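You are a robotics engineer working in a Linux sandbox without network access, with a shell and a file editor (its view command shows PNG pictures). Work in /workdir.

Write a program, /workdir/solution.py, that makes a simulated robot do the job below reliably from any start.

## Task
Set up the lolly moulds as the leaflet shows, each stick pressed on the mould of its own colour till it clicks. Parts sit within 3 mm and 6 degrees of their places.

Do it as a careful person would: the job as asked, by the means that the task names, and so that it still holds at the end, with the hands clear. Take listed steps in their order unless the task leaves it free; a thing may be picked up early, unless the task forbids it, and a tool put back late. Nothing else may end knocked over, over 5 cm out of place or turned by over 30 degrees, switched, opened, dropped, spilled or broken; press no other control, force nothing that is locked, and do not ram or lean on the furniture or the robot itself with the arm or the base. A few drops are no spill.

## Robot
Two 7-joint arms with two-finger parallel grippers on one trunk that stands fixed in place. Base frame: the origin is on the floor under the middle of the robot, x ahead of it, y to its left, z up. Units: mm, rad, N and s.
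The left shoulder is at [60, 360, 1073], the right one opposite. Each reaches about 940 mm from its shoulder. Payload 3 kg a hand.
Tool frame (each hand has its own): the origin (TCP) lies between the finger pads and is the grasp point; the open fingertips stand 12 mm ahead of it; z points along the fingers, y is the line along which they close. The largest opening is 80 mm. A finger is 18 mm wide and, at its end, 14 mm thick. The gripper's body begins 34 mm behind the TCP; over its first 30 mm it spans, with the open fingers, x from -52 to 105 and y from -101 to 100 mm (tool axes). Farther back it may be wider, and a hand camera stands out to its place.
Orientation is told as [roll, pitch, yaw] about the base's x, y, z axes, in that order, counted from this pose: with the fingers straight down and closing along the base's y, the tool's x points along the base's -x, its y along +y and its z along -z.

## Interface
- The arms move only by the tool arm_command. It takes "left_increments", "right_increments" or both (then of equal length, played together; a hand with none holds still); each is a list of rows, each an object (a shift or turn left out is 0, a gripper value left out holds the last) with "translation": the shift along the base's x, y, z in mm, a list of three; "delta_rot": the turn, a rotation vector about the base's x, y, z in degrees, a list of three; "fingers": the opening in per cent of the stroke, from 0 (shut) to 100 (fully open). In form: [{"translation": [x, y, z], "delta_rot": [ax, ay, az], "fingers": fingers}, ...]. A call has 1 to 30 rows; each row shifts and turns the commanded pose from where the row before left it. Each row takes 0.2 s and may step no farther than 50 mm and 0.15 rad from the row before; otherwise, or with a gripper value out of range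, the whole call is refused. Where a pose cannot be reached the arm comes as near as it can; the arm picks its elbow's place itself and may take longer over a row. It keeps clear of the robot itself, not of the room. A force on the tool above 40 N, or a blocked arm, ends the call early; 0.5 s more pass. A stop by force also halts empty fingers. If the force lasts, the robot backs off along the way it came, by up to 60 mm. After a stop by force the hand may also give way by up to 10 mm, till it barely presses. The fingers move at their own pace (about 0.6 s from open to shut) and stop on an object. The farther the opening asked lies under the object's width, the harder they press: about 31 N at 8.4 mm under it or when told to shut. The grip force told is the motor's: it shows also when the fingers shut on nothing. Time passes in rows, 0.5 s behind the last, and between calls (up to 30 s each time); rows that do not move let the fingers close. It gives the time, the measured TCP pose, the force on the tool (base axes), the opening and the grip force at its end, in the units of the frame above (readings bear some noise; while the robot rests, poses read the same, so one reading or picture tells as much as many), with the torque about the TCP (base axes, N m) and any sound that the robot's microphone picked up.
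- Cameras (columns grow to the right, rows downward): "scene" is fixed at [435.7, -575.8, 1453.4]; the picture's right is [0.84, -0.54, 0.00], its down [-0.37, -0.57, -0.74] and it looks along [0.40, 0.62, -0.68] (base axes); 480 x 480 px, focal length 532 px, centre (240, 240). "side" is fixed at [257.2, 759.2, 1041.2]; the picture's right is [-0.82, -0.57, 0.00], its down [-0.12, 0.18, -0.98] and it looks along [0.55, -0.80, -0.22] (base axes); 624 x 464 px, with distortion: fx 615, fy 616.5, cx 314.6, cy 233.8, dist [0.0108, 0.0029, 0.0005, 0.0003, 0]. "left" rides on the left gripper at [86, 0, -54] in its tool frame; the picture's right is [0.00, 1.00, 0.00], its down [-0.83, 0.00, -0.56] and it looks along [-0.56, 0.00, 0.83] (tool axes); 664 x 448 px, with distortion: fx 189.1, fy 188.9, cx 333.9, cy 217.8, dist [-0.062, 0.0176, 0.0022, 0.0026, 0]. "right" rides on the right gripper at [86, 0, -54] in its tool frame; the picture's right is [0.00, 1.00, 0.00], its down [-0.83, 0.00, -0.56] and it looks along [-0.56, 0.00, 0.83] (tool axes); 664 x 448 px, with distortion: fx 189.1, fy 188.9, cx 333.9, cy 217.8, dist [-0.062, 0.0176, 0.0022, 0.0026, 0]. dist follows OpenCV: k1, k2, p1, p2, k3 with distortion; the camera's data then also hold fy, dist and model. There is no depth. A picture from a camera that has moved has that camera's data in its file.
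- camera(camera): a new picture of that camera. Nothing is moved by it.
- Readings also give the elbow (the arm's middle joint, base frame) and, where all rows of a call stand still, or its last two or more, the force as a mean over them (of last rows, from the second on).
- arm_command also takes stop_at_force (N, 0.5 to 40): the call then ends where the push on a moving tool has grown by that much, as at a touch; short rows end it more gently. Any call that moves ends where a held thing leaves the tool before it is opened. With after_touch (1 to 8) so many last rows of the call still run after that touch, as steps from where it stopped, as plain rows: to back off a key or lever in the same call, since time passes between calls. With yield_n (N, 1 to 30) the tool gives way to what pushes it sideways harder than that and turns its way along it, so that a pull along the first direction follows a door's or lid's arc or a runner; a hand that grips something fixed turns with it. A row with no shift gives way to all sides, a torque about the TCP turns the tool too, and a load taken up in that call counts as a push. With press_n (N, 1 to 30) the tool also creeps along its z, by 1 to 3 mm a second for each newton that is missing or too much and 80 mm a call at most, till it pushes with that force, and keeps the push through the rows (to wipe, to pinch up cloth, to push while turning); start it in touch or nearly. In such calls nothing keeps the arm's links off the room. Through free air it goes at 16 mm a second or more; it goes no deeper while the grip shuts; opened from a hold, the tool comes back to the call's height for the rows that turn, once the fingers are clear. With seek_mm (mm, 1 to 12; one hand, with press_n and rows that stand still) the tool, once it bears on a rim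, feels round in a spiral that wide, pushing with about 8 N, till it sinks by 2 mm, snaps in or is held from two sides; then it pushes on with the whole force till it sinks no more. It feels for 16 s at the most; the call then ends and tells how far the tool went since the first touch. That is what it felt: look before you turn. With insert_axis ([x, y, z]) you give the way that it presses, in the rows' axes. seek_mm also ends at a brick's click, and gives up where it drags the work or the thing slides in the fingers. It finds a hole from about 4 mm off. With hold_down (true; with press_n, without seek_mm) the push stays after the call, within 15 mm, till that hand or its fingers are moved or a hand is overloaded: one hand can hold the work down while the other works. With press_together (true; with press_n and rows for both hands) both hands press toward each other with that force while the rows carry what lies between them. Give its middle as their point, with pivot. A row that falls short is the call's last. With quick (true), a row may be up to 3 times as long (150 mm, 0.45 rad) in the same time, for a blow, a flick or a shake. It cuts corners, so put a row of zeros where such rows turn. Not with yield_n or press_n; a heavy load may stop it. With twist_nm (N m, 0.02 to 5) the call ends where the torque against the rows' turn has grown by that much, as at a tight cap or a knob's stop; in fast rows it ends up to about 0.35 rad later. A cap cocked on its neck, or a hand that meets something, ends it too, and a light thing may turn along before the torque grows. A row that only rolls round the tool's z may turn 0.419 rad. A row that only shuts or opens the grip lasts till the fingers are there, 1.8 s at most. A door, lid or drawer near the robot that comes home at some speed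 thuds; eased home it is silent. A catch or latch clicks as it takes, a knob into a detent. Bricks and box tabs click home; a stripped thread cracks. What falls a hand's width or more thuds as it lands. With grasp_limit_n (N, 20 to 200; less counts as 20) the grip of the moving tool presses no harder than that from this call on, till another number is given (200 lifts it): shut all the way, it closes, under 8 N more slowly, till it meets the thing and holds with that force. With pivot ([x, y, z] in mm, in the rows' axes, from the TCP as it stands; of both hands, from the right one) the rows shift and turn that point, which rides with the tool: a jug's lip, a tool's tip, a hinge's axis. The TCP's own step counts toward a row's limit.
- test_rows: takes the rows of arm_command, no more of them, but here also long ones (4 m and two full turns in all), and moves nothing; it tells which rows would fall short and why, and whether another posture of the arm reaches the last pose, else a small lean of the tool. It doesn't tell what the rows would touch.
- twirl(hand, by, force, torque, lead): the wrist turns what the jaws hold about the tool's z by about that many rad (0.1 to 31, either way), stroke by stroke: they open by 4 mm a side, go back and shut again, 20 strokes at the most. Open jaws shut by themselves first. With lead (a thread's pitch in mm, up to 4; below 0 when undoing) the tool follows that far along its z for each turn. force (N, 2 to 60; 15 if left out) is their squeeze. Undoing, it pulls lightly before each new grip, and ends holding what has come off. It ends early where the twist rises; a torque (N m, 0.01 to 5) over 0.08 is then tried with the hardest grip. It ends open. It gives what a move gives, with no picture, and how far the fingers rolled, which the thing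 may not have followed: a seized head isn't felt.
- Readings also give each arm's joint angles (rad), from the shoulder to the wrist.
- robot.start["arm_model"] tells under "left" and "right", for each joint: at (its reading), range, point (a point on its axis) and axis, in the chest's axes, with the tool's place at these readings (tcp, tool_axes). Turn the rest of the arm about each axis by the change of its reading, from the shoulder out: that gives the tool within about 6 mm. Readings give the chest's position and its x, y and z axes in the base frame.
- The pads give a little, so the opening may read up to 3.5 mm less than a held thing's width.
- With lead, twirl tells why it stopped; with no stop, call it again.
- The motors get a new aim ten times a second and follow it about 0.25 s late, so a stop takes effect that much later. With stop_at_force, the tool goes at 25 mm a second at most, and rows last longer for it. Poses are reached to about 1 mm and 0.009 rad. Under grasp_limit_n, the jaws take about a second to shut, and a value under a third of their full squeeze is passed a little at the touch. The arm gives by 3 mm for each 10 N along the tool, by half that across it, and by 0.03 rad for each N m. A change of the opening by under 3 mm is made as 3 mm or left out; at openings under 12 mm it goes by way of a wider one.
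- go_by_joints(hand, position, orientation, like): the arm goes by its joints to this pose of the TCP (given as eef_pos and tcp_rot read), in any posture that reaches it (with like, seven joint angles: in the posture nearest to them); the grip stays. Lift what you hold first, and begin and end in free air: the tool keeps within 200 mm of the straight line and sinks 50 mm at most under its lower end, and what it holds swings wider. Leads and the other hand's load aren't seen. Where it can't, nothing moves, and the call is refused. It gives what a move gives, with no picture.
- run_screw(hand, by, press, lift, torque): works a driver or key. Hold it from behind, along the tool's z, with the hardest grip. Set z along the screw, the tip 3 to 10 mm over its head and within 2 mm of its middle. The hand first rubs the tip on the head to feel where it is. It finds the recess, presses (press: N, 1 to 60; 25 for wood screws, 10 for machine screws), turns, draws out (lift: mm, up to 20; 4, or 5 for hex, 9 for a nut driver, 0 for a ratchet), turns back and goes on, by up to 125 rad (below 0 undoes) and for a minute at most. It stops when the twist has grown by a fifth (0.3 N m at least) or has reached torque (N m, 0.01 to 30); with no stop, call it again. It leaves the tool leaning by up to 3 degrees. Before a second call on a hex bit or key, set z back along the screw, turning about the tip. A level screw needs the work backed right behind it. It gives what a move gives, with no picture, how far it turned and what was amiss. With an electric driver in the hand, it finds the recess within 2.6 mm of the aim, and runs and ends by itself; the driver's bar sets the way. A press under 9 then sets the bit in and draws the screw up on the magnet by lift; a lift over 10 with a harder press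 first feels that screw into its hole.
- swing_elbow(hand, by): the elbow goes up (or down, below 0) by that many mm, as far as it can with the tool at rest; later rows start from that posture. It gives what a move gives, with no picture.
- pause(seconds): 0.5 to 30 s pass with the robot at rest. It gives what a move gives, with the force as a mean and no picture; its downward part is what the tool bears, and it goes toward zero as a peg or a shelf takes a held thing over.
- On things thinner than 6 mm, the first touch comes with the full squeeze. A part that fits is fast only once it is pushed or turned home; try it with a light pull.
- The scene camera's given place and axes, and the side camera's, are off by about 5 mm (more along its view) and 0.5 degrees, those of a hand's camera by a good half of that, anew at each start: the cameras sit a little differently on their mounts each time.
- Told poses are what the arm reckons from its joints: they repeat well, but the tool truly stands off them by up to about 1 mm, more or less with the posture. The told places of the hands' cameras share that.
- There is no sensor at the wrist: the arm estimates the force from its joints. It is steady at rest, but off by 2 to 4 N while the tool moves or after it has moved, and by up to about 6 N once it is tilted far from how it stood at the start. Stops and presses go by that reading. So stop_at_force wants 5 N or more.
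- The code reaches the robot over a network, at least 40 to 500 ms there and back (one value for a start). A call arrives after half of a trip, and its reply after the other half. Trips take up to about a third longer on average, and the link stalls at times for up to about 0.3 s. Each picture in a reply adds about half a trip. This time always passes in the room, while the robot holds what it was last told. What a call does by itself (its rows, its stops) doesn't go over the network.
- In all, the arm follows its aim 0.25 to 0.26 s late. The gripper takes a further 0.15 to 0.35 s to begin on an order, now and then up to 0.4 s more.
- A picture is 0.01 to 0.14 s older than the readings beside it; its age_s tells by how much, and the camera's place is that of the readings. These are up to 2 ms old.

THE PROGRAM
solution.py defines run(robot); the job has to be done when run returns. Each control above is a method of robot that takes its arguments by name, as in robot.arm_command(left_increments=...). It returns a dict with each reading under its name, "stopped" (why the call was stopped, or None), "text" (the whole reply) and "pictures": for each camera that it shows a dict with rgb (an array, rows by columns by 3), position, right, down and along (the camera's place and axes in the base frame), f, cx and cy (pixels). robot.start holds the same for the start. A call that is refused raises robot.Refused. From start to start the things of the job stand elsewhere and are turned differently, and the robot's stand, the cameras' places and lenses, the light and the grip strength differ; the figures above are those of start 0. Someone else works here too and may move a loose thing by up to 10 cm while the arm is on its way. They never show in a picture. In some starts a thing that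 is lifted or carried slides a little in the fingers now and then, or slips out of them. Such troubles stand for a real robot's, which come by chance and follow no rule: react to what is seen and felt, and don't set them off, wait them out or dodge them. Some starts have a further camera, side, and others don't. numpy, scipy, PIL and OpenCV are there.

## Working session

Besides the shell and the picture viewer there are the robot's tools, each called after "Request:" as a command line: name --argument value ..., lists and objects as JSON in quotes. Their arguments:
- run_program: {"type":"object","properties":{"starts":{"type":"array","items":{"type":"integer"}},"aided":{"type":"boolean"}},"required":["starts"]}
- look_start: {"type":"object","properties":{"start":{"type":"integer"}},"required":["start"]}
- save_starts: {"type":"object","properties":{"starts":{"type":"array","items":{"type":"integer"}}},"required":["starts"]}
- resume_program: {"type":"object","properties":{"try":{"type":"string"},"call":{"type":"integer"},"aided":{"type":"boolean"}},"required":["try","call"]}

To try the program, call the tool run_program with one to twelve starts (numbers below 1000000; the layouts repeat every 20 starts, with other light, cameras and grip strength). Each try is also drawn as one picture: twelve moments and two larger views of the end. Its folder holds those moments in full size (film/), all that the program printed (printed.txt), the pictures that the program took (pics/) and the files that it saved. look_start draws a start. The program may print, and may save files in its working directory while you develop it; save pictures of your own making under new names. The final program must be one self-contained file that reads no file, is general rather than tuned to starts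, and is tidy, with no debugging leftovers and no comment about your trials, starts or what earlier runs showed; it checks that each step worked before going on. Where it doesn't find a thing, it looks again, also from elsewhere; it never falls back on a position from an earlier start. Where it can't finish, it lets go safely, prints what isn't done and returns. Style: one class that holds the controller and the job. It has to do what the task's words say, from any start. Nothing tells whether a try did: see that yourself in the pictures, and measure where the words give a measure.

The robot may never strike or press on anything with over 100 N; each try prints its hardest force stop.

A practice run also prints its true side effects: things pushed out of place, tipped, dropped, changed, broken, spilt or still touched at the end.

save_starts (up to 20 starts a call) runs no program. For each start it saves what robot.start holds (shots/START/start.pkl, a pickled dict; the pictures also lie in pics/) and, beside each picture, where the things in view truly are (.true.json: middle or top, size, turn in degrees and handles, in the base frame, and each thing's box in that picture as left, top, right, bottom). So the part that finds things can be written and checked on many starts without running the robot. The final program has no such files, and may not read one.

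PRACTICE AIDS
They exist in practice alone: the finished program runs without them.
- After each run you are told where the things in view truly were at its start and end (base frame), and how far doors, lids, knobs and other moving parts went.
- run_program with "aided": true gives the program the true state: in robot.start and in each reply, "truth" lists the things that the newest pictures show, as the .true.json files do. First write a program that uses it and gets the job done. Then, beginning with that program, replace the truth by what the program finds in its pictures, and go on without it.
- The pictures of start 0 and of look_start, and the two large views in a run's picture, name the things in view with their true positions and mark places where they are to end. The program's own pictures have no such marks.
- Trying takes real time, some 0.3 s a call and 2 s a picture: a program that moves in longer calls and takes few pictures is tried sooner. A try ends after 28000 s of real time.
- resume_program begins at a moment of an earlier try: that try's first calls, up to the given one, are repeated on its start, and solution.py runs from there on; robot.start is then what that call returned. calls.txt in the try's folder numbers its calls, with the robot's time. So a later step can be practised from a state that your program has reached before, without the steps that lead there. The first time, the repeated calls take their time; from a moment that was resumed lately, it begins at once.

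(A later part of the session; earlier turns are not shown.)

```bash
cd /workdir && ls && wc -l src/*.py && cat mk.sh && cat src/a_head.py
```

```text
__pycache__
base.py
brief.py
brief2.py
cs.py
devtail.py
e1.py
e2.py
e3.py
e4.py
e5.py
e6.py
ed.py
h_drop.py
h_survey.py
ik.py
m1.py
mk.sh
off.py
pics
runs
shots
solution.py
src
start0
summ.py
t1.py
t10.py
t11.py
t12.py
t13.py
t14.py
t15.py
t16.py
t2.py
t3.py
t4.py
t5.py
t6.py
t7.py
t8.py
t9.py
v
vt.py
  243 src/a_head.py
  162 src/b_arm.py
  206 src/c_vision.py
  307 src/d_search.py
  494 src/e_job.py
 1412 total
#!/bin/bash
cd /workdir; cat src/[a-z]_*.py > solution.py
if [ "$1" != final ]; then if [ -n "$1" ]; then sed "/#HOOK/r $1" devtail.py; else cat devtail.py; fi >> solution.py; fi
python -m py_compile solution.py && wc -l solution.py
"""Set up the lolly moulds as the leaflet shows.

Every part is found by fitting a model of its shape to the pictures of the hand cameras.
Units are mm and N; angles are in degrees unless a name says otherwise.
"""
from itertools import product
from types import SimpleNamespace as Record

import cv2
import numpy as np
from scipy import ndimage
from scipy.spatial.transform import Rotation

UP = np.array([0.0, 0.0, 1.0])
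FINGERS_DOWN = np.diag([-1.0, 1.0, -1.0])
SIDE = {"left": 1, "right": -1}
SHOULDER = {hand: np.array([60.0, 360.0 * side, 1073.0]) for hand, side in SIDE.items()}
ARM_LENGTH = 708.0  # shoulder to wrist, with the elbow still a little bent
REST = np.array([690.0, 390.0, 1000.0])  # where the left hand waits; the right one mirrors it
EASY_POSTURE = [-0.6, 0.3, 0.55, 2.05, -0.3, 0.6, -2.9]  # joints there, in rad, far from their limits
ROOM = np.array([[520.0, -560.0, 640.0], [1000.0, 560.0, 880.0]])  # where things are looked for

# A paint is a region of the plane (log red/green, log green/blue): all a*x + b*y + c > 0.
PAINTS = {
    "red": [(8, 0, -4.8), (4, -10, 0)],
    "orange": [(14, -0.7, -5.7), (-4, 10, 0)],
    "yellow": [(0, 6, -4.1), (-14, 1.0, 4.2), (8, 0, 0.4)],
    "green": [(-6, 0, -1.0), (0, 6, -0.8)],
    "blue": [(-6, 0, -0.6), (0, -6, -1.0)],
    "purple": [(6, 0, -0.8), (0, -6, -1.1)],
    "white": [(-14, 0, 1.5), (20, 0, 1.2), (0, -10, 2.2), (0, 30, -1.8)],
    "grey": [(-14, 0, 1.4), (20, 0, 1.6), (0, -10, 1.8), (0, 15, 1.8)],
}
COLOURS = list(PAINTS)[:6]
TINTS = dict(zip(COLOURS, [(1.1, 0.1), (0.7, 1.1), (0.2, 1.35), (-0.6, 0.6), (-0.6, -0.6), (0.5, -0.7)]))

# Shapes are made of (form, x, y, bottom, top, a, b): a box has the half sides a and b,
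# a cone or a hole has the radius a at its bottom and b at its top.
SLOTS = [(x, y) for x in (36.0, -36.0) for y in (-63.0, 0.0, 63.0)]  # back row first
POSTS = [(x, y) for x in (54.0, -54.0) for y in (-100.0, 100.0)]
SHAPES = {
    "mould": [("cone", 0, 0, 0, 66, 13.6, 19.1), ("hole", 0, 0, 4, 66, 10.3, 15.5)],
    "stick": [("cone", 0, 0, 0, 4, 21.4, 21.4), ("cone", 0, 0, 4, 28, 9, 9), ("cone", 0, 0, 28, 32, 9, 7.8),
              ("cone", 0, 0, -5, 0, 14.5, 14.5), ("cone", 0, 0, -42, -5, 3.2, 3.2)],
    "plate": [("box", 0, 0, 0, 5, 67, 112), ("box", 0, 0, 5, 28, 7, 25)]
    + [("hole", x, y, 0, 5, 16.7, 16.7) for x, y in SLOTS]
    + [("hole", x, y, 0, 5, 4.8, 4.8) for x, y in POSTS],
    "stand": [("box", 0, 0, 0, 7.5, 66.1, 111.2)]
    + [("cone", x, y, 7.5, 36, 7, 7) for x, y in POSTS]
    + [("cone", x, y, 36, 50, 3.5, 3.5) for x, y in POSTS],
}
MIDDLE = {"mould": 36.0, "stick": 8.0, "plate": 5.0, "stand": 7.5}  # on the shape's axis
FLAT = ("plate", "stand")
PLATE_SEAT, MOULD_SEAT = 36.0, 8.0  # above the stand's foot
MOULD_HEIGHT, STEM_LENGTH = 66.0, 42.0

# Where a part may be held: height on its axis, width there, opening for it and a cost.
HOLDS = {
    "plate": [(23, 50, 66, 0)],
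    "mould": [(57, 37.6, 52, 0), (57, 37.6, 45, 4), (45, 35.6, 46, 6), (20, 31, 42, 12)],
    "stick": [(22, 17.6, 34, 0), (22, 17.6, 26, 4), (2, 42.8, 52, 25), (-26, 6.4, 18, 30)],
}
# A fallen part may also be held end to end: height, width and opening as above, how far from the
# axis, and by how many degrees the fingers may be askew, since they turn the part as they close.
END_HOLDS = {"mould": (33, 66, 80, 8, (0, -10, 10)), "stick": (0, 6.5, 28, 21.4, (0, -20, 20, -36, 36))}
# How a part is put down, best first. All but the first serve to get a better grip on it.
PURPOSES = ("goal", "upright", "lying", "upside down")
MAX_TRIES = 14  # for each part

# Viewpoints. High: x, y, heading and lean of the left hand, in rounds; the right mirrors them.
HIGH_LOOKS = [[(680, 330, 10, 30), (760, 240, -5, 34), (700, 130, -30, 30)],
              [(600, 420, 15, 35), (760, 380, 20, 28), (640, 250, 10, 20)],
              [(620, 160, -10, 35), (760, 120, -15, 30), (680, 20, -30, 30)]]
# Round a spot: degrees from its far side at which the camera stands, the lean and its direction.
CALIBRATION_LOOKS = [(-10, 8, 0), (65, 35, 65), (130, 14, 0), (180, -25, 0), (240, 35, -75)]
CLOSE_LOOKS = [(0, 12, 0), (110, 12, 0), (220, 12, 0)]
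# Towards the back of the table: x, y, height over it and heading.
LEAFLET_LOOKS = [(850, -130, 170, 0), (860, -60, 150, 10), (850, -220, 160, 5), (830, 60, 170, 15),
                 (850, 150, 170, -10), (850, 280, 170, 0), (840, 400, 170, 10), (840, -380, 170, -10)]


def unit(v):
    return v / np.maximum(np.linalg.norm(v, axis=-1, keepdims=True), 1e-9)


def turn(vector):
    """The rotation matrix of a rotation vector in degrees."""
    return Rotation.from_rotvec(vector, degrees=True).as_matrix()


def turn_of(matrix):
    return Rotation.from_matrix(matrix).as_rotvec(degrees=True)


def angle_between(a, b):
    return np.degrees(np.arccos(np.clip(np.sum(unit(a) * unit(b), axis=-1), -1, 1)))


def lean_of(part):
    return angle_between(part.rot[:, 2], UP)


def middle_of(part):
    return part.pos + part.rot[:, 2] * MIDDLE[part.kind]


def depth_in(shape, points):
    """How deep the points lie in a shape; outside it, about minus their distance."""
    depth = np.full(points.shape[:-1], -np.inf)
    for form, x, y, bottom, top, a, b in shape:
        dx, dy, z = points[..., 0] - x, points[..., 1] - y, points[..., 2]
        if form == "box":
            wall = np.minimum(a - abs(dx), b - abs(dy))
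        else:
            wall = a + (b - a) * np.clip((z - bottom) / (top - bottom), 0, 1) - np.hypot(dx, dy)
        if form == "hole":
            depth = np.minimum(depth, np.maximum(-wall, bottom - 1 - z))
        else:
            depth = np.maximum(depth, np.minimum(wall, np.minimum(z - bottom, top - z)))
    return depth


def edges_of(shape, facets, spacing):
    """Points on a shape's convex edges, each with its two faces. Round walls count as facets."""
    rows = []
    for form, x, y, bottom, top, a, b in shape:
        levels = ((bottom, a, -UP), (top, b, UP))
        if form == "box":
            for out in np.array([[1.0, 0, 0], [-1, 0, 0], [0, 1, 0], [0, -1, 0]]):
                along = np.cross(UP, out)
                half = abs(along @ [a, b, 0])
                count = max(1, round(2 * half / spacing))
                for s in (np.arange(count) + 0.5) * 2 * half / count - half:
                    for z, _, cap in levels:
                        place = [x, y, z] + out * [a, b, 0] + along * s
                        rows.append((place, along, cap, out, 2 * half / count, False))
            continue
        count = facets if a > 8 else facets // 3
        slope, step = (b - a) / (top - bottom), 360 / count
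        sign = -1 if form == "hole" else 1
        for k in range(count):
            out, before, after = (turn(UP * step * (k + d))[:, 0] for d in (0, -0.5, 0.5))
            for z, radius, cap in levels:
                rows.append(([x, y, z] + out * radius, np.cross(UP, out), cap,
                             sign * unit(out - slope * UP), radius * np.radians(step), sign < 0))
            pieces = round((top - bottom) / spacing) if form == "cone" else 0
            for s in (np.arange(pieces) + 0.5) / max(pieces, 1):
                place = [x, y, bottom + s * (top - bottom)] + out * (a + s * (b - a))
                rows.append((place, unit(UP + slope * out), unit(before - slope * UP),
                             unit(after - slope * UP), (top - bottom) / pieces, False))
    place, along, face, wall, length, in_hole = (np.array(column) for column in zip(*rows))
    out = unit(face + wall)
    keep = depth_in(shape, place - out) > 0
    for beside in (out, out + 2 * (face - wall), out - 2 * (face - wall)):
        keep &= depth_in(shape, place + 0.5 * beside) < 0
    return Record(place=place[keep], along=along[keep], face=face[keep], wall=wall[keep],
                  out=out[keep], length=length[keep], in_hole=in_hole[keep])


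def finger_boxes(opening, spare=0.0):
    """Both fingers as boxes (low corner, high corner) in the tool frame."""
    one = np.array([((-7.5, 0, -6), (7.5, 14, 10.5)), ((-7.5, 8, -18), (7.5, 24, -5)),
                    ((-9.5, 11, -40), (9.5, 29, -16))]) + [0, opening / 2, 0]
    one += np.array([[-1, 0, -1], [1, 0, 1]]) * spare
    other = one.copy()
    other[:, :, 1] = -one[:, ::-1, 1]
    return np.r_[one, other]


def hand_boxes(opening):
    """The fingers, the gripper's body, its cable, the camera with its arm, and the wrist."""
    return np.r_[finger_boxes(opening, 1.5),
                 [((-23, -101, -60), (23, 101, -35)), ((-32, -101, -110), (32, 101, -60)),
                  ((-52, -20, -110), (0, 20, -75)), ((68, -16, -110), (112, 16, -48)),
                  ((0, -10, -110), (70, 10, -65)), ((-55, -55, -260), (55, 55, -110))]]


def gap_to_boxes(boxes, points):
    points = points[..., None, :]
    return np.maximum(boxes[:, 0] - points, points - boxes[:, 1]).max(-1).min(-1)


def without_holes(kind):
    return [piece for piece in SHAPES[kind] if piece[0] != "hole"]


def corners_of(boxes):
    picks = np.array(np.meshgrid([0, 1], [0, 1], [0, 1])).reshape(3, 8).T
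    return boxes[:, picks, [0, 1, 2]]


def tool_rot(heading, lean, around=0):
    """Fingers down and leaning on along the heading; the camera stands round from the far side."""
    angles = np.stack(np.broadcast_arrays(heading, -lean, 180.0 + around), axis=-1)
    return Rotation.from_euler("ZYZ", angles, degrees=True).as_matrix() @ FINGERS_DOWN


def swing_between(a, b):
    """The shortest turn from direction a to direction b, as a rotation vector."""
    return unit(np.cross(a, b)) * angle_between(a, b)[..., None]


def bearing(hand, pos):
    return np.degrees(np.arctan2(pos[..., 1] - SHOULDER[hand][1], pos[..., 0] - SHOULDER[hand][0]))


def swing_and_roll(hand, pos, rot):
    """A tool's lean and its roll about the fingers, counted as the last joint counts it."""
    swing = swing_between(-UP, rot[..., 2])
    level = turn(-swing) @ rot @ FINGERS_DOWN
    twist = np.degrees(np.arctan2(level[..., 1, 0], level[..., 0, 0]))
    return swing, (SIDE[hand] * (twist - bearing(hand, pos)) + 225) % 360 - 225


def poses_between(hand, start, end, step, turn_step):
    """Poses along a straight move, rolling the way round that the wrist allows."""
    (swing0, roll0), (swing1, roll1) = (swing_and_roll(hand, *pose) for pose in (start, end))
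    twist0, twist1 = (bearing(hand, pose[0]) + SIDE[hand] * roll
                      for pose, roll in ((start, roll0), (end, roll1)))
    arc = np.linalg.norm(swing1 - swing0) + abs(twist1 - twist0)
    count = int(max(np.linalg.norm(end[0] - start[0]) / step, arc / turn_step)) + 1
    return [(start[0] + s * (end[0] - start[0]), turn(swing0 + s * (swing1 - swing0))
             @ turn(UP * (twist0 + s * (twist1 - twist0))) @ FINGERS_DOWN)
            for s in np.arange(1, count + 1) / count]


def wrist_of(hand, pos, rot):
    fingers = rot[..., 2]
    flange = pos - 207 * fingers
    back = (SHOULDER[hand] - flange) * [1, 1, 0]
    return flange + 88 * unit(back - fingers * np.sum(back * fingers, axis=-1, keepdims=True))


def strain(hand, pos, rot):
    """How awkward tool poses are for an arm; infinite where it cannot take them."""
    stretch = np.linalg.norm(wrist_of(hand, pos, rot) - SHOULDER[hand], axis=-1)
    swing, roll = swing_and_roll(hand, pos, rot)
    possible = (stretch < ARM_LENGTH) & (abs(roll + 45) < 158) & (rot[..., 2, 2] < -0.15)
    possible &= abs(pos[..., 1]) < ROOM[1, 1] - 30
    steep = np.maximum(np.linalg.norm(swing, axis=-1) - 50, 0)
    cost = 0.5 * np.maximum(stretch - 690, 0) + 0.08 * abs(roll + 178 - steep) + 0.3 * steep
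    return np.where(possible, cost, np.inf)
```

```bash
cd /workdir && cat src/b_arm.py
```

```text
class LollyMoulds:
    """Finds the parts, reads the leaflet and puts the set together, checking every step."""

    def __init__(self, robot):
        self.robot, self.state = robot, robot.start
        self.rng = np.random.default_rng(0)
        self.fine, self.coarse, self.skin = (
            {kind: edges_of(shape, *grain) for kind, shape in SHAPES.items()}
            for grain in ((36, 6), (12, 16), (18, 10)))
        things = [("plate", "plate", "white"), ("stand", "stand", "grey")]
        things += [(f"{c} {kind}", kind, c) for kind in ("mould", "stick") for c in COLOURS]
        self.parts = {name: Record(name=name, kind=kind, paint=paint, pos=np.zeros(3), rot=np.eye(3),
                                   seen=False, clicked=False, support=0, due=0, home=None,
                                   tries=0, searches=0, failed_grasps=[])
                      for name, kind, paint in things}
        self.plate, self.stand = self.parts["plate"], self.parts["stand"]
        self.whites = {hand: [] for hand in SIDE}
        self.mounts = {hand: (np.zeros(3), np.eye(3)) for hand in SIDE}
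        self.slack = 2.8  # pixels by which an edge may miss; less once the cameras are calibrated
        self.slots = {}  # colour: place on the stand, as the leaflet shows it
        self.floor = ROOM[1, 2]  # the height of the work top; out of caution high until it is seen
        self.rack = np.zeros((0, 3))
        self.work_area = None
        self.hand = None  # the hand that is out over the work top
        self.held = None  # what it holds and how

    # ------------------------------------------------------------------ moving

    def tool(self):
        """The working hand's measured position and rotation."""
        angles = self.state[f"{self.hand}_tcp_rot"]
        return (np.array(self.state[f"{self.hand}_eef_pos"], dtype=float),
                Rotation.from_euler("xyz", angles).as_matrix() @ FINGERS_DOWN)

    def width(self):
        return self.state[f"{self.hand}_width"]

    def rows_through(self, poses, step, turn_step):
        rows, last = [], self.tool()
        for end in poses:
            for pose in poses_between(self.hand, last, end, step, turn_step):
                rows.append({"translation": (pose[0] - last[0]).tolist(),
                             "delta_rot": turn_of(pose[1] @ last[1].T).tolist()})
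                last = pose
        return rows

    def command(self, rows, **options):
        """Play rows. True if they ran to their end, False at a touch that was asked for."""
        for first in range(0, len(rows), 30):
            self.state = self.robot.arm_command(
                **{f"{self.hand}_increments": rows[first:first + 30]}, **options)
            stopped = self.state["stopped"]
            if self.held:
                held, (pos, rot) = self.held, self.tool()
                held.part.pos, held.part.rot = pos + rot @ held.pos, rot @ held.rot
                if "left the tool" in str(stopped) or self.width() < max(held.width - 4.5, 1.5):
                    held.part.seen, self.held = False, None
                    raise RuntimeError(f"the {held.part.name} left the fingers")
            if stopped and "as was asked" not in str(stopped):
                raise RuntimeError(f"the {self.hand} hand was stopped: {stopped}")
            if stopped:
                return False
        return True

    def move(self, *poses, step=40.0, opening=None, **options):
        rows = self.rows_through(poses, step, 7.5)
        if opening is not None:
            rows[0]["fingers"] = opening / 0.8
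        return self.command(rows, **options)

    def feel_towards(self, pose, step, force):
        """Move until the pose or a touch, and tell how far short the hand has stayed."""
        for _ in range(2):  # the force is only an estimate: a touch has to be felt twice
            if self.move(pose, step=step, stop_at_force=force) or self.is_at(pose, 4.5):
                break
        return np.linalg.norm(self.tool()[0] - pose[0])

    def is_at(self, pose, distance=6.0, angle=3.0):
        pos, rot = self.tool()
        return (np.linalg.norm(pos - pose[0]) < distance
                and np.linalg.norm(turn_of(rot @ pose[1].T)) < angle)

    def settle(self, pose, *within):
        """Take out the error that a move leaves; it is trouble if the hand stays far off."""
        for _ in range(2):
            if not self.is_at(pose, *within):
                self.move(pose, step=10)
        if not self.is_at(pose):
            raise RuntimeError(f"the {self.hand} hand fell short of its aim")

    def grip(self, opening):
        self.command([{"fingers": opening / 0.8}])

    def can_reach(self, *poses):
        rows = self.rows_through(poses, 150, 25)
        try:
            return "fall short" not in self.robot.test_rows(**{f"{self.hand}_increments": rows})["text"]
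        except self.robot.Refused:
            return False

    def cloud(self, part):
        return self.skin[part.kind].place @ part.rot.T + part.pos

    def obstacles(self, *but):
        clouds = [self.cloud(part) for part in self.parts.values()
                  if part.seen and not any(part is other for other in but)]
        return np.concatenate(clouds + [self.rack])

    def clearance(self, hand, poses, opening, points, floor, held=None):
        """The least gap that the hand, and what it holds, leaves to the points and the floor."""
        boxes = hand_boxes(opening)
        corners = corners_of(boxes).reshape(-1, 3)
        gap = np.inf
        for pos, rot in poses:
            wrist = wrist_of(hand, pos, rot)
            local = (points[points[:, 2] > pos[2] - 130] - pos) @ rot
            close = local[np.abs(local[:, :2]).max(1, initial=0) < 135]
            gap = min(gap, gap_to_boxes(boxes, close).min(initial=30),
                      np.linalg.norm(points - wrist, axis=1).min(initial=999) - 62,
                      min((corners @ rot[2]).min() + pos[2], wrist[2] - 62) - floor)
            if held:
                depth = depth_in(without_holes(held.part.kind), (local - held.pos) @ held.rot)
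                gap = min(gap, -depth.max(initial=-30))
            if gap < 0:
                break
        return gap

    def travel(self, pose, opening=None):
        """Go to a pose, rising on the way as far as it takes to pass over everything."""
        start = self.tool()
        points = self.obstacles(self.held and self.held.part)
        widest = max(self.width(), opening or 0)
        for level in min(start[0][2], pose[0][2]) + np.arange(0, 200, 8):
            ends = [(pos + UP * max(level - pos[2], 0), rot) for pos, rot in (start, pose)]
            across = ends[:1] + poses_between(self.hand, *ends, 15, 10)
            if self.clearance(self.hand, across, widest, points, self.floor, self.held) > 12:
                break
        self.move(*ends, pose, opening=opening)

    def reach(self, pose, opening=None):
        self.travel(pose, opening)
        self.settle(pose)

    def park(self):
        """Draw the working hand back to its own side, and unwind the arm if it has got twisted."""
        if self.hand:
            rest = (REST * [1, SIDE[self.hand], 1], tool_rot(0, 15))
            self.travel(rest, opening=80)
            twist = np.abs(np.subtract(self.state[f"{self.hand}_joint angles"], EASY_POSTURE)).max()
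            if twist > 0.6 and self.tool()[0][2] > REST[2] - 60:
                angles = Rotation.from_matrix(rest[1] @ FINGERS_DOWN).as_euler("xyz")
                self.state = self.robot.go_by_joints(
                    hand=self.hand, position=rest[0].tolist(), orientation=angles.tolist(),
                    like=EASY_POSTURE)
        self.hand = None

    def use(self, hand):
        if hand != self.hand:
            self.park()
            self.hand = hand
```

```bash
cd /workdir && cat src/c_vision.py
```

```text
    # ------------------------------------------------------------------ pictures

    def look(self):
        picture = self.robot.camera(camera=self.hand)["pictures"][self.hand]
        return self.make_view(self.hand, picture, self.tool(), self.width())

    def look_at(self, target, look, distance=200):
        """A picture of a spot from a given side, or from as near to that as the arm gets."""
        around, lean, towards = np.multiply(look, (SIDE[self.hand], 1, SIDE[self.hand]))
        rot = tool_rot(bearing(self.hand, target) + towards, lean, around - towards)
        pos = target - rot @ ([86, 0, -54] + distance * np.array([-0.42, 0, 0.91]))
        pos[1:] = np.clip(pos[1], -450, 450), max(pos[2], self.floor + 150)
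        while np.linalg.norm(wrist_of(self.hand, pos, rot) - SHOULDER[self.hand]) > ARM_LENGTH - 12:
            pos += 5 * unit((SHOULDER[self.hand] - pos) * [1, 1, 0])
        self.travel((pos, rot), opening=80)
        return self.look()

    def make_view(self, hand, picture, tool, opening):
        """Prepare a hand camera's picture: white balance, chroma and what the hand hides."""
        rgb = picture["rgb"].astype(np.float32)
        body = rgb[385:440, 150:520].reshape(-1, 3)
        body = body[body.max(1) < 250]
        if len(body) > 2000 and tool[1][2, 0] > 0.1:  # the white body, unless it faces the wood
            white = np.median(body / np.maximum(body.mean(1, keepdims=True), 1), axis=0)
            self.whites[hand].append(white)
        rgb /= np.median(self.whites[hand] or [np.ones(3)], axis=0).astype(np.float32)
        log = np.log(cv2.GaussianBlur(rgb, (0, 0), 0.8) + 6)
        view = Record(hand=hand, picture=picture, tool=tool, paints={}, block=None,
                      fingers=finger_boxes(opening), rgb=cv2.GaussianBlur(rgb, (0, 0), 0.6), bright=log.max(2),
                      chroma=-np.diff(log, axis=2))
        hidden = np.zeros(rgb.shape[:2], np.uint8)
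        hidden[365:] = hidden[:2] = hidden[:, :2] = hidden[:, -2:] = 1
        for corners in corners_of(view.fingers):
            pixels = self.project(view, corners @ tool[1].T + tool[0])
            cv2.fillConvexPoly(hidden, cv2.convexHull(np.int32(np.round(pixels))), 1)
        view.clear = 1 - cv2.dilate(hidden, np.ones((3, 3), np.uint8)).astype(np.float32)
        return view

    def camera_pose(self, view):
        """The camera's place and axes (as rows), corrected for how it sits on its mount."""
        picture = view.picture
        shift, twist = self.mounts[view.hand]
        axes = twist @ np.array([picture["right"], picture["down"], picture["along"]])
        return picture["position"] - shift @ axes, axes

    def project(self, view, points):
        place, axes = self.camera_pose(view)
        local = (points - place.astype(points.dtype)) @ axes.T.astype(points.dtype)
        depth = np.maximum(local[..., 2], 1)
        x, y = (np.clip(local[..., k] / depth, -4, 4) for k in (0, 1))
        picture = view.picture
        k1, k2, p1, p2, k3 = map(float, picture.get("dist", np.zeros(5)))
        r2 = x * x + y * y
        radial = np.where(r2 < 7, 1 + r2 * (k1 + r2 * (k2 + r2 * k3)), 2)
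        u = x * radial + 2 * p1 * x * y + p2 * (r2 + 2 * x * x)
        v = y * radial + p1 * (r2 + 2 * y * y) + 2 * p2 * x * y
        return np.stack([picture["f"] * u + picture["cx"],
                         picture.get("fy", picture["f"]) * v + picture["cy"]], axis=-1)

    @staticmethod
    def sample(image, pixels):
        """The image's values at any array of pixel places; 0 outside of it."""
        flat = np.clip(pixels, -9, 9999).astype(np.float32).reshape(-1, 2)
        grid = np.pad(flat, ((0, -len(flat) % 256 + 256), (0, 0))).reshape(-1, 256, 2)
        values = cv2.remap(image, grid, None, cv2.INTER_LINEAR).reshape(-1, *image.shape[2:])
        return values[:len(flat)].reshape(pixels.shape[:-1] + image.shape[2:])

    @staticmethod
    def painted(view, paint):
        """For each pixel, how surely (0 to 1) it shows this paint."""
        if paint not in view.paints:
            x, y = view.chroma[..., 0], view.chroma[..., 1]
            margin = np.min([a * x + b * y + c for a, b, c in PAINTS[paint]], axis=0)
            if paint not in COLOURS:
                margin = np.minimum(margin, 4 * (view.bright - 3.9))
            view.paints[paint] = np.clip(margin + 0.5, 0, 1).astype(np.float32)
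        return view.paints[paint]

    # ------------------------------------------------------------------ fitting shapes

    @staticmethod
    def usable(kind, edges, rot, face, wall):
        """Which edge points lie on the silhouette, given which of their faces are in sight."""
        if kind in FLAT:  # the walls mirror the wood, so only the top's edges are sharp
            return face & ~wall & (edges.place[:, 2] == MIDDLE[kind])
        sunk = (rot[..., 2, 2, None] > 0.85) & (edges.place[:, 2] < 0)  # a standing stick's stem
        return (face != wall) & ~sunk & ~edges.in_hole

    def outline(self, part, view):
        """The part's edge points that this view should show, and which of them are creases."""
        edges = self.fine[part.kind]
        eye = self.camera_pose(view)[0]
        sight = (eye - part.pos) @ part.rot - edges.place
        face, wall = ((sight * normals).sum(1) > 0 for normals in (edges.face, edges.wall))
        crease = face & edges.in_hole & (part.kind == "mould")
        chosen = np.flatnonzero(self.usable(part.kind, edges, part.rot, face, wall) | crease)
        points = edges.place[chosen] @ part.rot.T + part.pos
        pixels = self.project(view, points)
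        in_frame = ((pixels > 4) & (pixels < (view.rgb.shape[1] - 5, 362))).all(1)
        chosen, crease = chosen[in_frame], crease[chosen[in_frame]]
        start = points[in_frame] + 0.5 * edges.out[chosen] @ part.rot.T
        steps = np.arange(-149.5, 150, 2.0)
        sight, distance = unit(eye - start)[:, None], np.linalg.norm(eye - start, axis=1)[:, None]
        rays = start[:, None] + sight * steps[:, None]
        free = np.ones(len(chosen), bool)
        low = np.flatnonzero(pixels[in_frame, 1] > 255)
        from_eye = np.minimum(np.arange(60, 150, 2.0), distance[low] - 0.5)
        in_tool = (eye - sight[low] * from_eye[..., None] - view.tool[0]) @ view.tool[1]
        free[low] = gap_to_boxes(view.fingers, in_tool).min(1, initial=9) > 0.6
        for other in [part] + [p for p in self.parts.values() if p.seen and p.name != part.name]:
            size = 150 if other.kind in FLAT else 80
            near = np.flatnonzero((((rays[:, ::8] - other.pos) ** 2).sum(2) < size ** 2).any(1))
            local = (rays[near] - other.pos) @ other.rot
            front = depth_in(SHAPES[other.kind], local[:, steps > 0]).max(1, initial=-9)
            free[near[front > (0.1 if other is part else -0.7)]] = False
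            if other.paint == part.paint and part.kind not in FLAT:  # no edge on the same paint
                behind = depth_in(without_holes(other.kind), local[:, steps < 0]).max(1, initial=-9)
                free[near[(behind > (0.1 if other is part else -2)) & ~crease[near]]] = False
        return chosen[free], crease[free]

    def find_edges(self, part, view, chosen, crease, reach):
        """Search across each outline point for the part's edge, up to reach pixels away."""
        edges = self.fine[part.kind]
        here, ahead, outside = (
            self.project(view, (edges.place[chosen] + shift) @ part.rot.T + part.pos)
            for shift in (0, edges.along[chosen],
                          np.where(crease[:, None], edges.wall[chosen], edges.out[chosen])))
        normal = unit(ahead - here)[:, ::-1] * [1, -1]
        normal *= np.sign(((outside - here) * normal).sum(1))[:, None]
        steps = np.arange(-reach - 2.5, reach + 2.6, 0.5)
        line = here[:, None] + normal[:, None] * steps[:, None]
        rgb, chroma, paint = (self.sample(image, line) for image in
                              (view.rgb, view.chroma, self.painted(view, part.paint)))
        drop = rgb[:, 4:-6] - rgb[:, 6:-4]
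        slope, darker = np.linalg.norm(drop, axis=2), drop.sum(2) > 0
        inner, outer = np.maximum(paint[:, :-10], paint[:, 2:-8]), paint[:, 10:]
        painted = inner
        if part.kind in FLAT:  # the stand shows through the plate's holes, only darker
            fitting = inner * np.maximum(1 - outer, 0.3 * darker * (part.kind == "plate"))
        else:  # a wall seen at a glancing angle mirrors the wood and keeps only a tint
            towards = unit(TINTS[part.paint] - chroma[:, 10:])
            tint = ((chroma[:, 1:-9] - chroma[:, 10:]) * towards).sum(2)
            fitting = np.maximum(inner, np.clip(5 * tint - 0.1, 0, 0.6)) * (1 - outer)
        fitting = np.where(crease[:, None], inner * darker, fitting)
        merit = fitting * np.sqrt(slope) * np.exp(-0.5 * (steps[5:-5] / reach) ** 2)
        peak = (slope[:, 1:-1] >= slope[:, :-2]) & (slope[:, 1:-1] > slope[:, 2:])
        best, row = np.argmax(merit[:, 1:-1] * peak, axis=1) + 1, np.arange(len(chosen))
        low, top, high = (slope[row, best + d] for d in (-1, 0, 1))
        offset = steps[5:-5][best] + 0.25 * (high - low) / np.maximum(2 * top - low - high, 1e-3)
        weight = peak[row, best - 1] * np.clip(2 * fitting[row, best] - 0.2, 0, 1)
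        weight *= np.clip(top / 6 - 0.25, 0, 1)
        hit = (weight > 0.1) & (abs(offset) < self.slack)
        sure = hit & (painted[row, best] > 0.3)
        faint = crease & (inner[:, len(steps) // 2 - 5] > 0.5) & (slope.max(1) < 4)
        return Record(normal=normal, offset=np.clip(offset, -reach, reach), weight=weight,
                      found=sure.sum(), due=(sure | ~(hit | faint)).sum())

    def refine(self, parts, views, priors, reaches=(6, 4, 3, 2, 2), mount=None):
        """Fit the parts' poses, and if a hand is named its camera's mount, to the edges in view.

        A prior is (position, rotation, axes, spreads of shift and turn along these axes).
        Each part is told how many edge points were due and what share of them was found.
        """
        size = 6 * len(parts) + 6
        due = {}
        for number, reach in enumerate(reaches):
            matrix, vector = np.eye(size) * 1e-6, np.zeros(size)
            for k, (part, (pos, rot, axes, spreads)) in enumerate(zip(parts, priors)):
                own = np.arange(6 * k, 6 * k + 6)
                frame = np.kron(np.eye(2), axes)
                stiffness = frame @ np.diag(1 / np.square(spreads)) @ frame.T
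                matrix[np.ix_(own, own)] += stiffness
                vector[own] += stiffness @ np.r_[pos - part.pos, turn_of(rot @ part.rot.T)]
                found = part.due = 0
                for v, view in enumerate(views):
                    if number % 2 == 0:
                        due[k, v] = self.outline(part, view)
                    chosen, crease = due[k, v]
                    if len(chosen) < 4:
                        continue
                    edge = self.find_edges(part, view, chosen, crease, reach)
                    found, part.due = found + edge.found, part.due + edge.due
                    arm = self.fine[part.kind].place[chosen] @ part.rot.T
                    eye, camera = self.camera_pose(view)
                    pixels = self.project(view, (arm + part.pos)[:, None] + np.eye(4, 3, -1) * 0.1)
                    pull = ((pixels[:, 1:] - pixels[:, :1]) * edge.normal[:, None]).sum(2) * 10
                    lever = np.cross(arm + part.pos - eye, pull)
                    slopes = np.c_[pull, np.radians(np.cross(arm, pull)),
                                   pull @ camera.T, np.radians(lever @ camera.T)]
                    weight = edge.weight / (1 + (edge.offset / (0.25 * reach)) ** 2)
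                    both = np.r_[own, size - 6:size]
                    matrix[np.ix_(both, both)] += slopes.T @ (slopes * weight[:, None])
                    vector[both] += slopes.T @ (edge.offset * weight)
                part.support = found / max(part.due, 1)
            if mount:
                shift, twist = self.mounts[mount]
                stiffness = 1 / np.square([1.0, 1.0, 2.0, 0.1, 0.1, 0.1])
                matrix[-6:, -6:] += np.diag(stiffness)
                vector[-6:] -= stiffness * np.r_[shift, turn_of(twist)]
                step = np.linalg.solve(matrix, vector)
                self.mounts[mount] = (turn(step[-3:]) @ shift + step[-6:-3], turn(step[-3:]) @ twist)
            else:
                step = np.linalg.solve(matrix[:-6, :-6], vector[:-6])
            for part, change in zip(parts, step.reshape(-1, 6)):
                part.pos, part.rot = part.pos + change[:3], turn(change[3:]) @ part.rot
```

```bash
cd /workdir && cat src/d_search.py
```

```text
    # ------------------------------------------------------------------ searching

    def likely_places(self, part, views, low, high):
        """Spots in a block of the room where all the views show the part's paint."""
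        axes = [np.arange(a, b + 1, step, dtype=np.float32)
                for a, b, step in zip(low, high, (4, 4, 10))]
        grid = np.stack(np.meshgrid(*axes, indexing="ij"), axis=-1)
        votes = voters = 0
        for view in views:
            if view.block != (*low, *high):
                view.block, view.pixels = (*low, *high), self.project(view, grid)
            votes += self.sample(self.painted(view, part.paint) * view.clear, view.pixels)
            voters += self.sample(view.clear, view.pixels)
        agreed = votes / np.maximum(voters, max(0.5 * len(views), 1))
        yaws = np.arange(-90, 90, 10) if part.kind in FLAT else np.zeros(1)
        maps = []
        for yaw in yaws:
            if part.kind in FLAT:
                patch = np.stack(np.mgrid[-144:145:4, -144:145:4, 2:3], axis=-1)[:, :, 0]
                depth = depth_in(SHAPES[part.kind], patch @ turn(UP * yaw))
                inside, around = depth > 0, (depth <= 0) & (depth > -18)
                kernel = np.float32(inside / inside.sum() - around / around.sum())
                maps.append(cv2.filter2D(agreed, -1, kernel, borderType=cv2.BORDER_CONSTANT))
            else:
                maps.append(ndimage.gaussian_filter(agreed, (2, 2, 0.8)))
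        maps = np.reshape(maps, (len(yaws), *agreed.shape))
        best, places = maps.max(0), []
        while len(places) < 5 and best.max() > 0.15:
            at = np.unravel_index(best.argmax(), best.shape)
            places.append((grid[at].astype(float), yaws[maps[(slice(None), *at)].argmax()]))
            best[np.linalg.norm((grid - grid[at]) * [1, 1, 0.5], axis=-1) < 40] = 0
        return places

    def rate(self, part, views, middles, rots):
        """For many poses at once: how much of the outline has paint inside and none outside."""
        edges = self.coarse[part.kind]
        origins = middles - rots[:, :, 2] * MIDDLE[part.kind]
        probes = np.stack([edges.place - 3.5 * edges.out, edges.place + 5 * edges.out])
        probes = (probes[:, None] @ rots.transpose(0, 2, 1) + origins[:, None]).astype(np.float32)
        score = 0
        for view in views:
            eye = ((self.camera_pose(view)[0] - origins)[:, None] @ rots)[:, 0]
            face, wall = (eye @ n.T > (edges.place * n).sum(1) for n in (edges.face, edges.wall))
            usable = self.usable(part.kind, edges, rots, face, wall & (part.kind not in FLAT))
            soft = cv2.GaussianBlur(self.painted(view, part.paint), (0, 0), 1.2)
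            inner, outer = self.sample(np.dstack([soft, view.clear]), self.project(view, probes))
            merit = (1.5 * inner[..., 0] - outer[..., 0] - 0.5) * inner[..., 1] * outer[..., 1]
            score += (merit * usable) @ edges.length
        return score

    def climb(self, part, views, middle, rot, spreads):
        """A random search round a pose that narrows step by step."""
        middles, rots = middle[None], rot[None]
        for count, scale in ((700, 1), (300, 0.4), (200, 0.25), (200, 0.15), (150, 0.08)):
            parents = self.rng.integers(len(middles), size=count)
            noise = self.rng.normal(size=(count, 6)) * np.minimum(
                scale * np.array(spreads), np.inf if scale == 1 else 60 * scale)
            middles = np.r_[middles, middles[parents] + noise[:, :3]]
            rots = np.r_[rots, turn(noise[:, 3:]) @ rots[parents]]
            scores = self.rate(part, views, middles, rots)
            best = np.argsort(-scores)[:12]
            middles, rots = middles[best], rots[best]
        return scores.max(), middles[0] - rots[0][:, 2] * MIDDLE[part.kind], rots[0]

    def search(self, part, views, low, high, upright):
        """Look for a part anywhere in a block of the room; if it is found, its pose is kept."""
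        flat, level = part.kind in FLAT, low[2] == high[2]
        lean = 0 if upright else 15 if flat else 25
        spreads = (8, 8, 0 if level else 12, lean, lean, 5 if flat else lean)
        attitudes = [np.eye(3)]
        if not (upright or flat):
            attitudes += [turn(UP * heading) @ turn([0, 95, 0]) for heading in range(0, 360, 60)]
        trials = [self.climb(part, views, place, turn(UP * yaw) @ attitude, spreads)
                  for place, yaw in self.likely_places(part, views, low, high) for attitude in attitudes]
        twins = [p for p in self.parts.values() if p.seen and p.name != part.name
                 and (p.paint == part.paint or (p.kind, part.kind) == ("plate", "stand"))]
        found = []
        for score, pos, rot in sorted(trials, key=lambda trial: -trial[0])[:2 + len(attitudes)]:
            trial = Record(**{**vars(part), "pos": pos, "rot": rot})
            lean = 0.02 if upright else 10
            spreads = (9, 9, 0.5 if level else 9, lean, lean, 10)
            self.refine([trial], views, [(pos, rot, np.eye(3), spreads)], (8, 6, 4, 3, 3, 3))
            apart = all(np.linalg.norm(middle_of(trial) - middle_of(p)) > 22 for p in twins)
            if apart and score > 0 and self.confirmed(trial):
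                found.append(trial)
        if found:
            self.adopt(part, max(found, key=self.credit))
        return bool(found)

    def adopt(self, part, trial):
        """Take over a measured pose. Where the seated plate has gone, the whole set has gone."""
        if part.kind in FLAT and trial.rot[:, 0] @ part.rot[:, 0] < 0:  # both ends look alike
            trial.rot = trial.rot @ turn(UP * 180)
        if part is self.plate and self.is_seated(part) and abs(trial.pos[2] - part.pos[2]) < 4:
            twist = turn(UP * turn_of(trial.rot @ part.rot.T)[2])
            centre = np.r_[trial.pos[:2], part.pos[2]]
            riders = [p for p in self.steps()[1:] if self.is_seated(self.mould_round(p) or p)]
            for rider in riders + [self.stand]:
                rider.pos, rider.rot = centre + twist @ (rider.pos - part.pos), twist @ rider.rot
        vars(part).update(vars(trial), seen=True)

    @staticmethod
    def confirmed(part):
        return bool(part.due >= 14 and part.support > 0.6)

    @staticmethod
    def credit(part):
        return part.support ** 4 * part.due

    def track(self, part, views, spreads=None):
        """Fit a part near where it was last seen. If it is not there, nothing changes."""
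        if spreads is None:  # it stays at its height, and a standing part stays upright
            lean = 0.02 if lean_of(part) < 0.5 else 0.5
            spreads = (6, 6, 0.12, lean, lean, 4)
        trial = Record(**vars(part))
        self.refine([trial], views, [(part.pos, part.rot, np.eye(3), spreads)], (7, 4, 3, 2, 2))
        part.due, part.support = trial.due, trial.support
        if self.confirmed(trial):
            self.adopt(part, trial)
        return self.confirmed(trial)

    def follow(self, part, view):
        """Track a part; if it was pushed aside, find it again at the same height."""
        if self.track(part, [view]):
            return True
        middle, around = middle_of(part), np.array([130, 130, 0])
        return lean_of(part) < 0.5 and self.search(part, [view], middle - around, middle + around, True)

    def study(self, part):
        """Measure a part's whole pose in close pictures from three sides."""
        self.use(self.nearer_hand(part.pos))
        views = [self.look_at(middle_of(part), look) for look in CLOSE_LOOKS]
        middle, around, rival = middle_of(part), np.array([120, 120, 45]), Record(**vars(part))
        part.seen = self.track(part, views, (6, 6, 6, 8, 8, 8))
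        support = part.support * part.seen
        if support < 0.8 and self.search(rival, views, middle - around, middle + around, False):
            if rival.support > support:
                self.adopt(part, rival)
        if part.seen and lean_of(part) < 15:  # it stands upright, unless that fits clearly worse
            level = Record(**vars(part))
            level.rot = turn(swing_between(part.rot[:, 2], UP)) @ part.rot
            level.pos = middle_of(part) - MIDDLE[part.kind] * UP
            if self.track(level, views, (3, 3, 3, 0.02, 0.02, 3)) and level.support > part.support - 0.08:
                vars(part).update(vars(level))
        for other in self.parts.values():
            if other is not part and other.seen and not self.is_covered(other):
                other.seen = self.track(other, views) or other.due < 80 or other.support > 0.4

    def nearer_hand(self, place):
        if self.hand and abs(place[1]) < 70:
            return self.hand
        return "left" if place[1] > 0 else "right"

    def mould_round(self, part):
        """The mould that a stick's stem has entered, if any. Such a mould clings to the stick."""
        if part.kind == "stick" and part.seen and lean_of(part) < 40:
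            for mould in (self.parts[f"{colour} mould"] for colour in COLOURS):
                tip = (part.pos - STEM_LENGTH * part.rot[:, 2] - mould.pos) @ mould.rot
                if np.hypot(*tip[:2]) < 15 and 0 < tip[2] < MOULD_HEIGHT - 5:
                    return mould
        return None

    def is_covered(self, part):
        """Whether so much was put on a part that its outline tells little."""
        if part.kind == "mould":
            return any(self.mould_round(self.parts[f"{colour} stick"]) is part for colour in COLOURS)
        return part is self.stand and self.plate.pos[2] > self.floor + 8

    def find_again(self, part):
        """Look for a lost part round where it was last, then over the whole work top."""
        low, high = np.c_[ROOM[:, :2], [self.floor - 10, self.floor + 110]]
        spots = [np.array([x, y, self.floor]) for x in (720, 850) for y in (-400, -130, 130, 400)]
        last, near = np.r_[part.pos[:2], self.floor], np.array([260, 260, 999])
        best = Record(**vars(part))
        for spot in [last] + sorted(spots, key=lambda spot: np.linalg.norm(spot - last)):
            self.use(self.nearer_hand(spot))
            views = [self.look_at(spot, look, 270) for look in CLOSE_LOOKS]
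            if self.search(part, views, np.maximum(low, spot - near), np.minimum(high, spot + near), False):
                self.study(part)
                if part.seen and (not best.seen or part.support > best.support):
                    best = Record(**vars(part))
                part.seen = False
            if best.seen and best.support > 0.72:
                break
        vars(part).update(vars(best), searches=0 if best.seen else part.searches + 1)
        if self.mould_round(part):
            self.mould_round(part).seen = True

    # ------------------------------------------------------------------ getting to know the scene

    def survey(self):
        """Find all the parts from high up, then calibrate each camera on them from close by."""
        views = {hand: [] for hand in SIDE}
        for hand in SIDE:
            self.hand = hand  # sideways first, away from whatever stands beside the robot
            pos, rot = self.tool()
            self.move((np.array([pos[0], 300 * SIDE[hand], 1050]), rot))
            self.park()
        for high_looks in HIGH_LOOKS:
            for hand, side in SIDE.items():
                self.use(hand)
                for x, y, heading, lean in high_looks:
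                    self.travel((np.array([x, y * side, 1000.0]), tool_rot(heading * side, lean)))
                    views[hand].append(self.look())
            for part in self.parts.values():
                found = []
                for hand in SIDE:
                    trial = Record(**vars(part))
                    if not part.seen and self.search(trial, views[hand][-3:], *ROOM, True):
                        found.append(trial)
                if found:
                    vars(part).update(vars(max(found, key=self.credit)))
            if all(part.seen for part in self.parts.values()):
                break
        if not (self.stand.seen and self.plate.seen):
            raise RuntimeError("the stand and the plate were not both found")
        self.floor = self.stand.pos[2]
        for hand in SIDE:
            self.calibrate(hand, views[hand])
        self.slack = 1.3
        for part in self.parts.values():
            own = views[self.nearer_hand(part.pos)]
            if not (part.seen and self.confirmed(part)):
                part.seen = False
                self.search(part, own[-4:], *ROOM, True)
        self.map_furniture()

    def calibrate(self, hand, views):
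        """Find how a camera sits on its hand: only then do the views of the parts agree."""
        parts = [part for part in self.parts.values() if part.seen
                 and (part is self.stand or part.pos[1] * SIDE[hand] > 0)]
        centre = (np.mean([middle_of(part) for part in parts], axis=0) * 2 + self.stand.pos) / 3
        self.use(hand)
        for look in CALIBRATION_LOOKS:
            views.append(self.look_at(centre, look, 230))
            priors = [(p.pos, p.rot, np.eye(3), (30, 30, 30, 0.02, 0.02, 10)) for p in parts]
            self.refine(parts, views, priors, (8, 5), mount=hand)
        self.refine(parts, views, priors, (3, 3, 2, 2), mount=hand)
        tag = np.array([[-75.0, y, 6] for y in range(-36, 37, 4)])
        red = [sum(self.sample(self.painted(view, "red"), self.project(
            view, tag * [end, 1, 1] @ self.stand.rot.T + self.stand.pos)).sum() for view in views)
            for end in (1, -1)]
        if red[1] > red[0]:  # the stand's x axis points away from its red tag
            self.stand.rot = self.stand.rot @ turn(UP * 180)

    def map_furniture(self):
        """Note the work top's height, the rack round the sticks and the area that things stand on."""
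        seen = [part for part in self.parts.values() if part.seen]
        for part in seen:
            part.home = part.pos.copy()
        self.floor = np.median([part.pos[2] for part in seen if part.kind != "stick"])
        sticks = np.array([part.pos for part in seen if part.kind == "stick"], dtype=np.float32)
        if len(sticks):
            centre, sides, yaw = cv2.minAreaRect(sticks[:, :2].copy())
            x, y = np.meshgrid(*(np.linspace(-1, 1, int(s / 11) + 8) * (s / 2 + 39) for s in sides))
            top = np.c_[x.ravel(), y.ravel(), np.zeros(x.size)]
            self.rack = top @ turn(UP * yaw).T + [*centre, np.median(sticks[:, 2])]
        self.work_area = cv2.convexHull(np.float32(self.obstacles()[:, :2]))

    def maps_in(self, view):
        """The leaflet's plan from above: six dots of six colours in two rows, a red bar in front."""
        dots = []
        for number, colour in enumerate(COLOURS):
            mask = np.uint8(self.painted(view, colour) * view.clear > 0.35)
            _, _, stats, centres = cv2.connectedComponentsWithStats(mask)
            dots += [(*centre, area, number) for centre, (_, _, w, h, area) in zip(centres, stats)
                     if 8 <= area <= 1200 and area > 0.4 * w * h and max(w, h) < 2.5 * min(w, h)]
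        if len(dots) < 6:
            return []
        dots = np.array(dots)
        lattice = np.array([(1, column, row) for row in (0, 1) for column in (2, 1, 0)], dtype=float)
        bar = np.array([[(1, u, v) for u in (0.7, 1, 1.3)] for v in np.arange(1.45, 1.9, 0.05)])
        redness = view.chroma[..., 0] * view.clear
        paper = np.maximum(self.painted(view, "white"), self.painted(view, "grey"))
        maps = {}
        for corner in dots[:, :2]:
            steps = dots[np.argsort(np.linalg.norm(dots[:, :2] - corner, axis=1))[1:7], :2] - corner
            for right, down in ((a, b) for a in steps for b in steps):
                if right[0] * down[1] - right[1] * down[0] < 0.35 * (right @ right + down @ down):
                    continue
                places = lattice @ [corner, right, down]
                six = np.linalg.norm(dots[:, None, :2] - places, axis=2).argmin(0)
                frame = np.linalg.lstsq(lattice, dots[six, :2], rcond=None)[0]
                miss = np.linalg.norm(lattice @ frame - dots[six, :2], axis=1).max()
                between = np.array([(1, 0.5, 0.5), (1, 1.5, 0.5)]) @ frame
                front, back = (self.sample(redness, strip @ frame).min(1).max()
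                               for strip in (bar, [0, 0, 1] + bar * [1, 1, -1]))
                if (len(set(dots[six, 3])) == 6 and miss < 0.15 * np.linalg.norm(right)
                        and self.sample(paper, between).min() > 0.3 and front > back + 0.15):
                    maps[tuple(six)] = tuple(COLOURS[int(number)] for number in dots[six, 3])
        return list(maps.values())

    def read_leaflet(self):
        """Read which colour goes where, until two pictures agree. The rows run right to left."""
        votes = {}
        for x, y, z, heading in LEAFLET_LOOKS:
            self.use(self.nearer_hand(np.array([x, y])))
            self.travel((np.array([x, y, self.floor + z]), tool_rot(heading, 22, 180)), opening=80)
            for colours in set(self.maps_in(self.look())):
                votes[colours] = votes.get(colours, 0) + 1
            counts = sorted([0, 0, *votes.values()])
            if counts[-1] >= counts[-2] + 2:
                break
        if not votes:
            raise RuntimeError("the leaflet's plan could not be read")
        self.slots = dict(zip(max(votes, key=votes.get), SLOTS))
```

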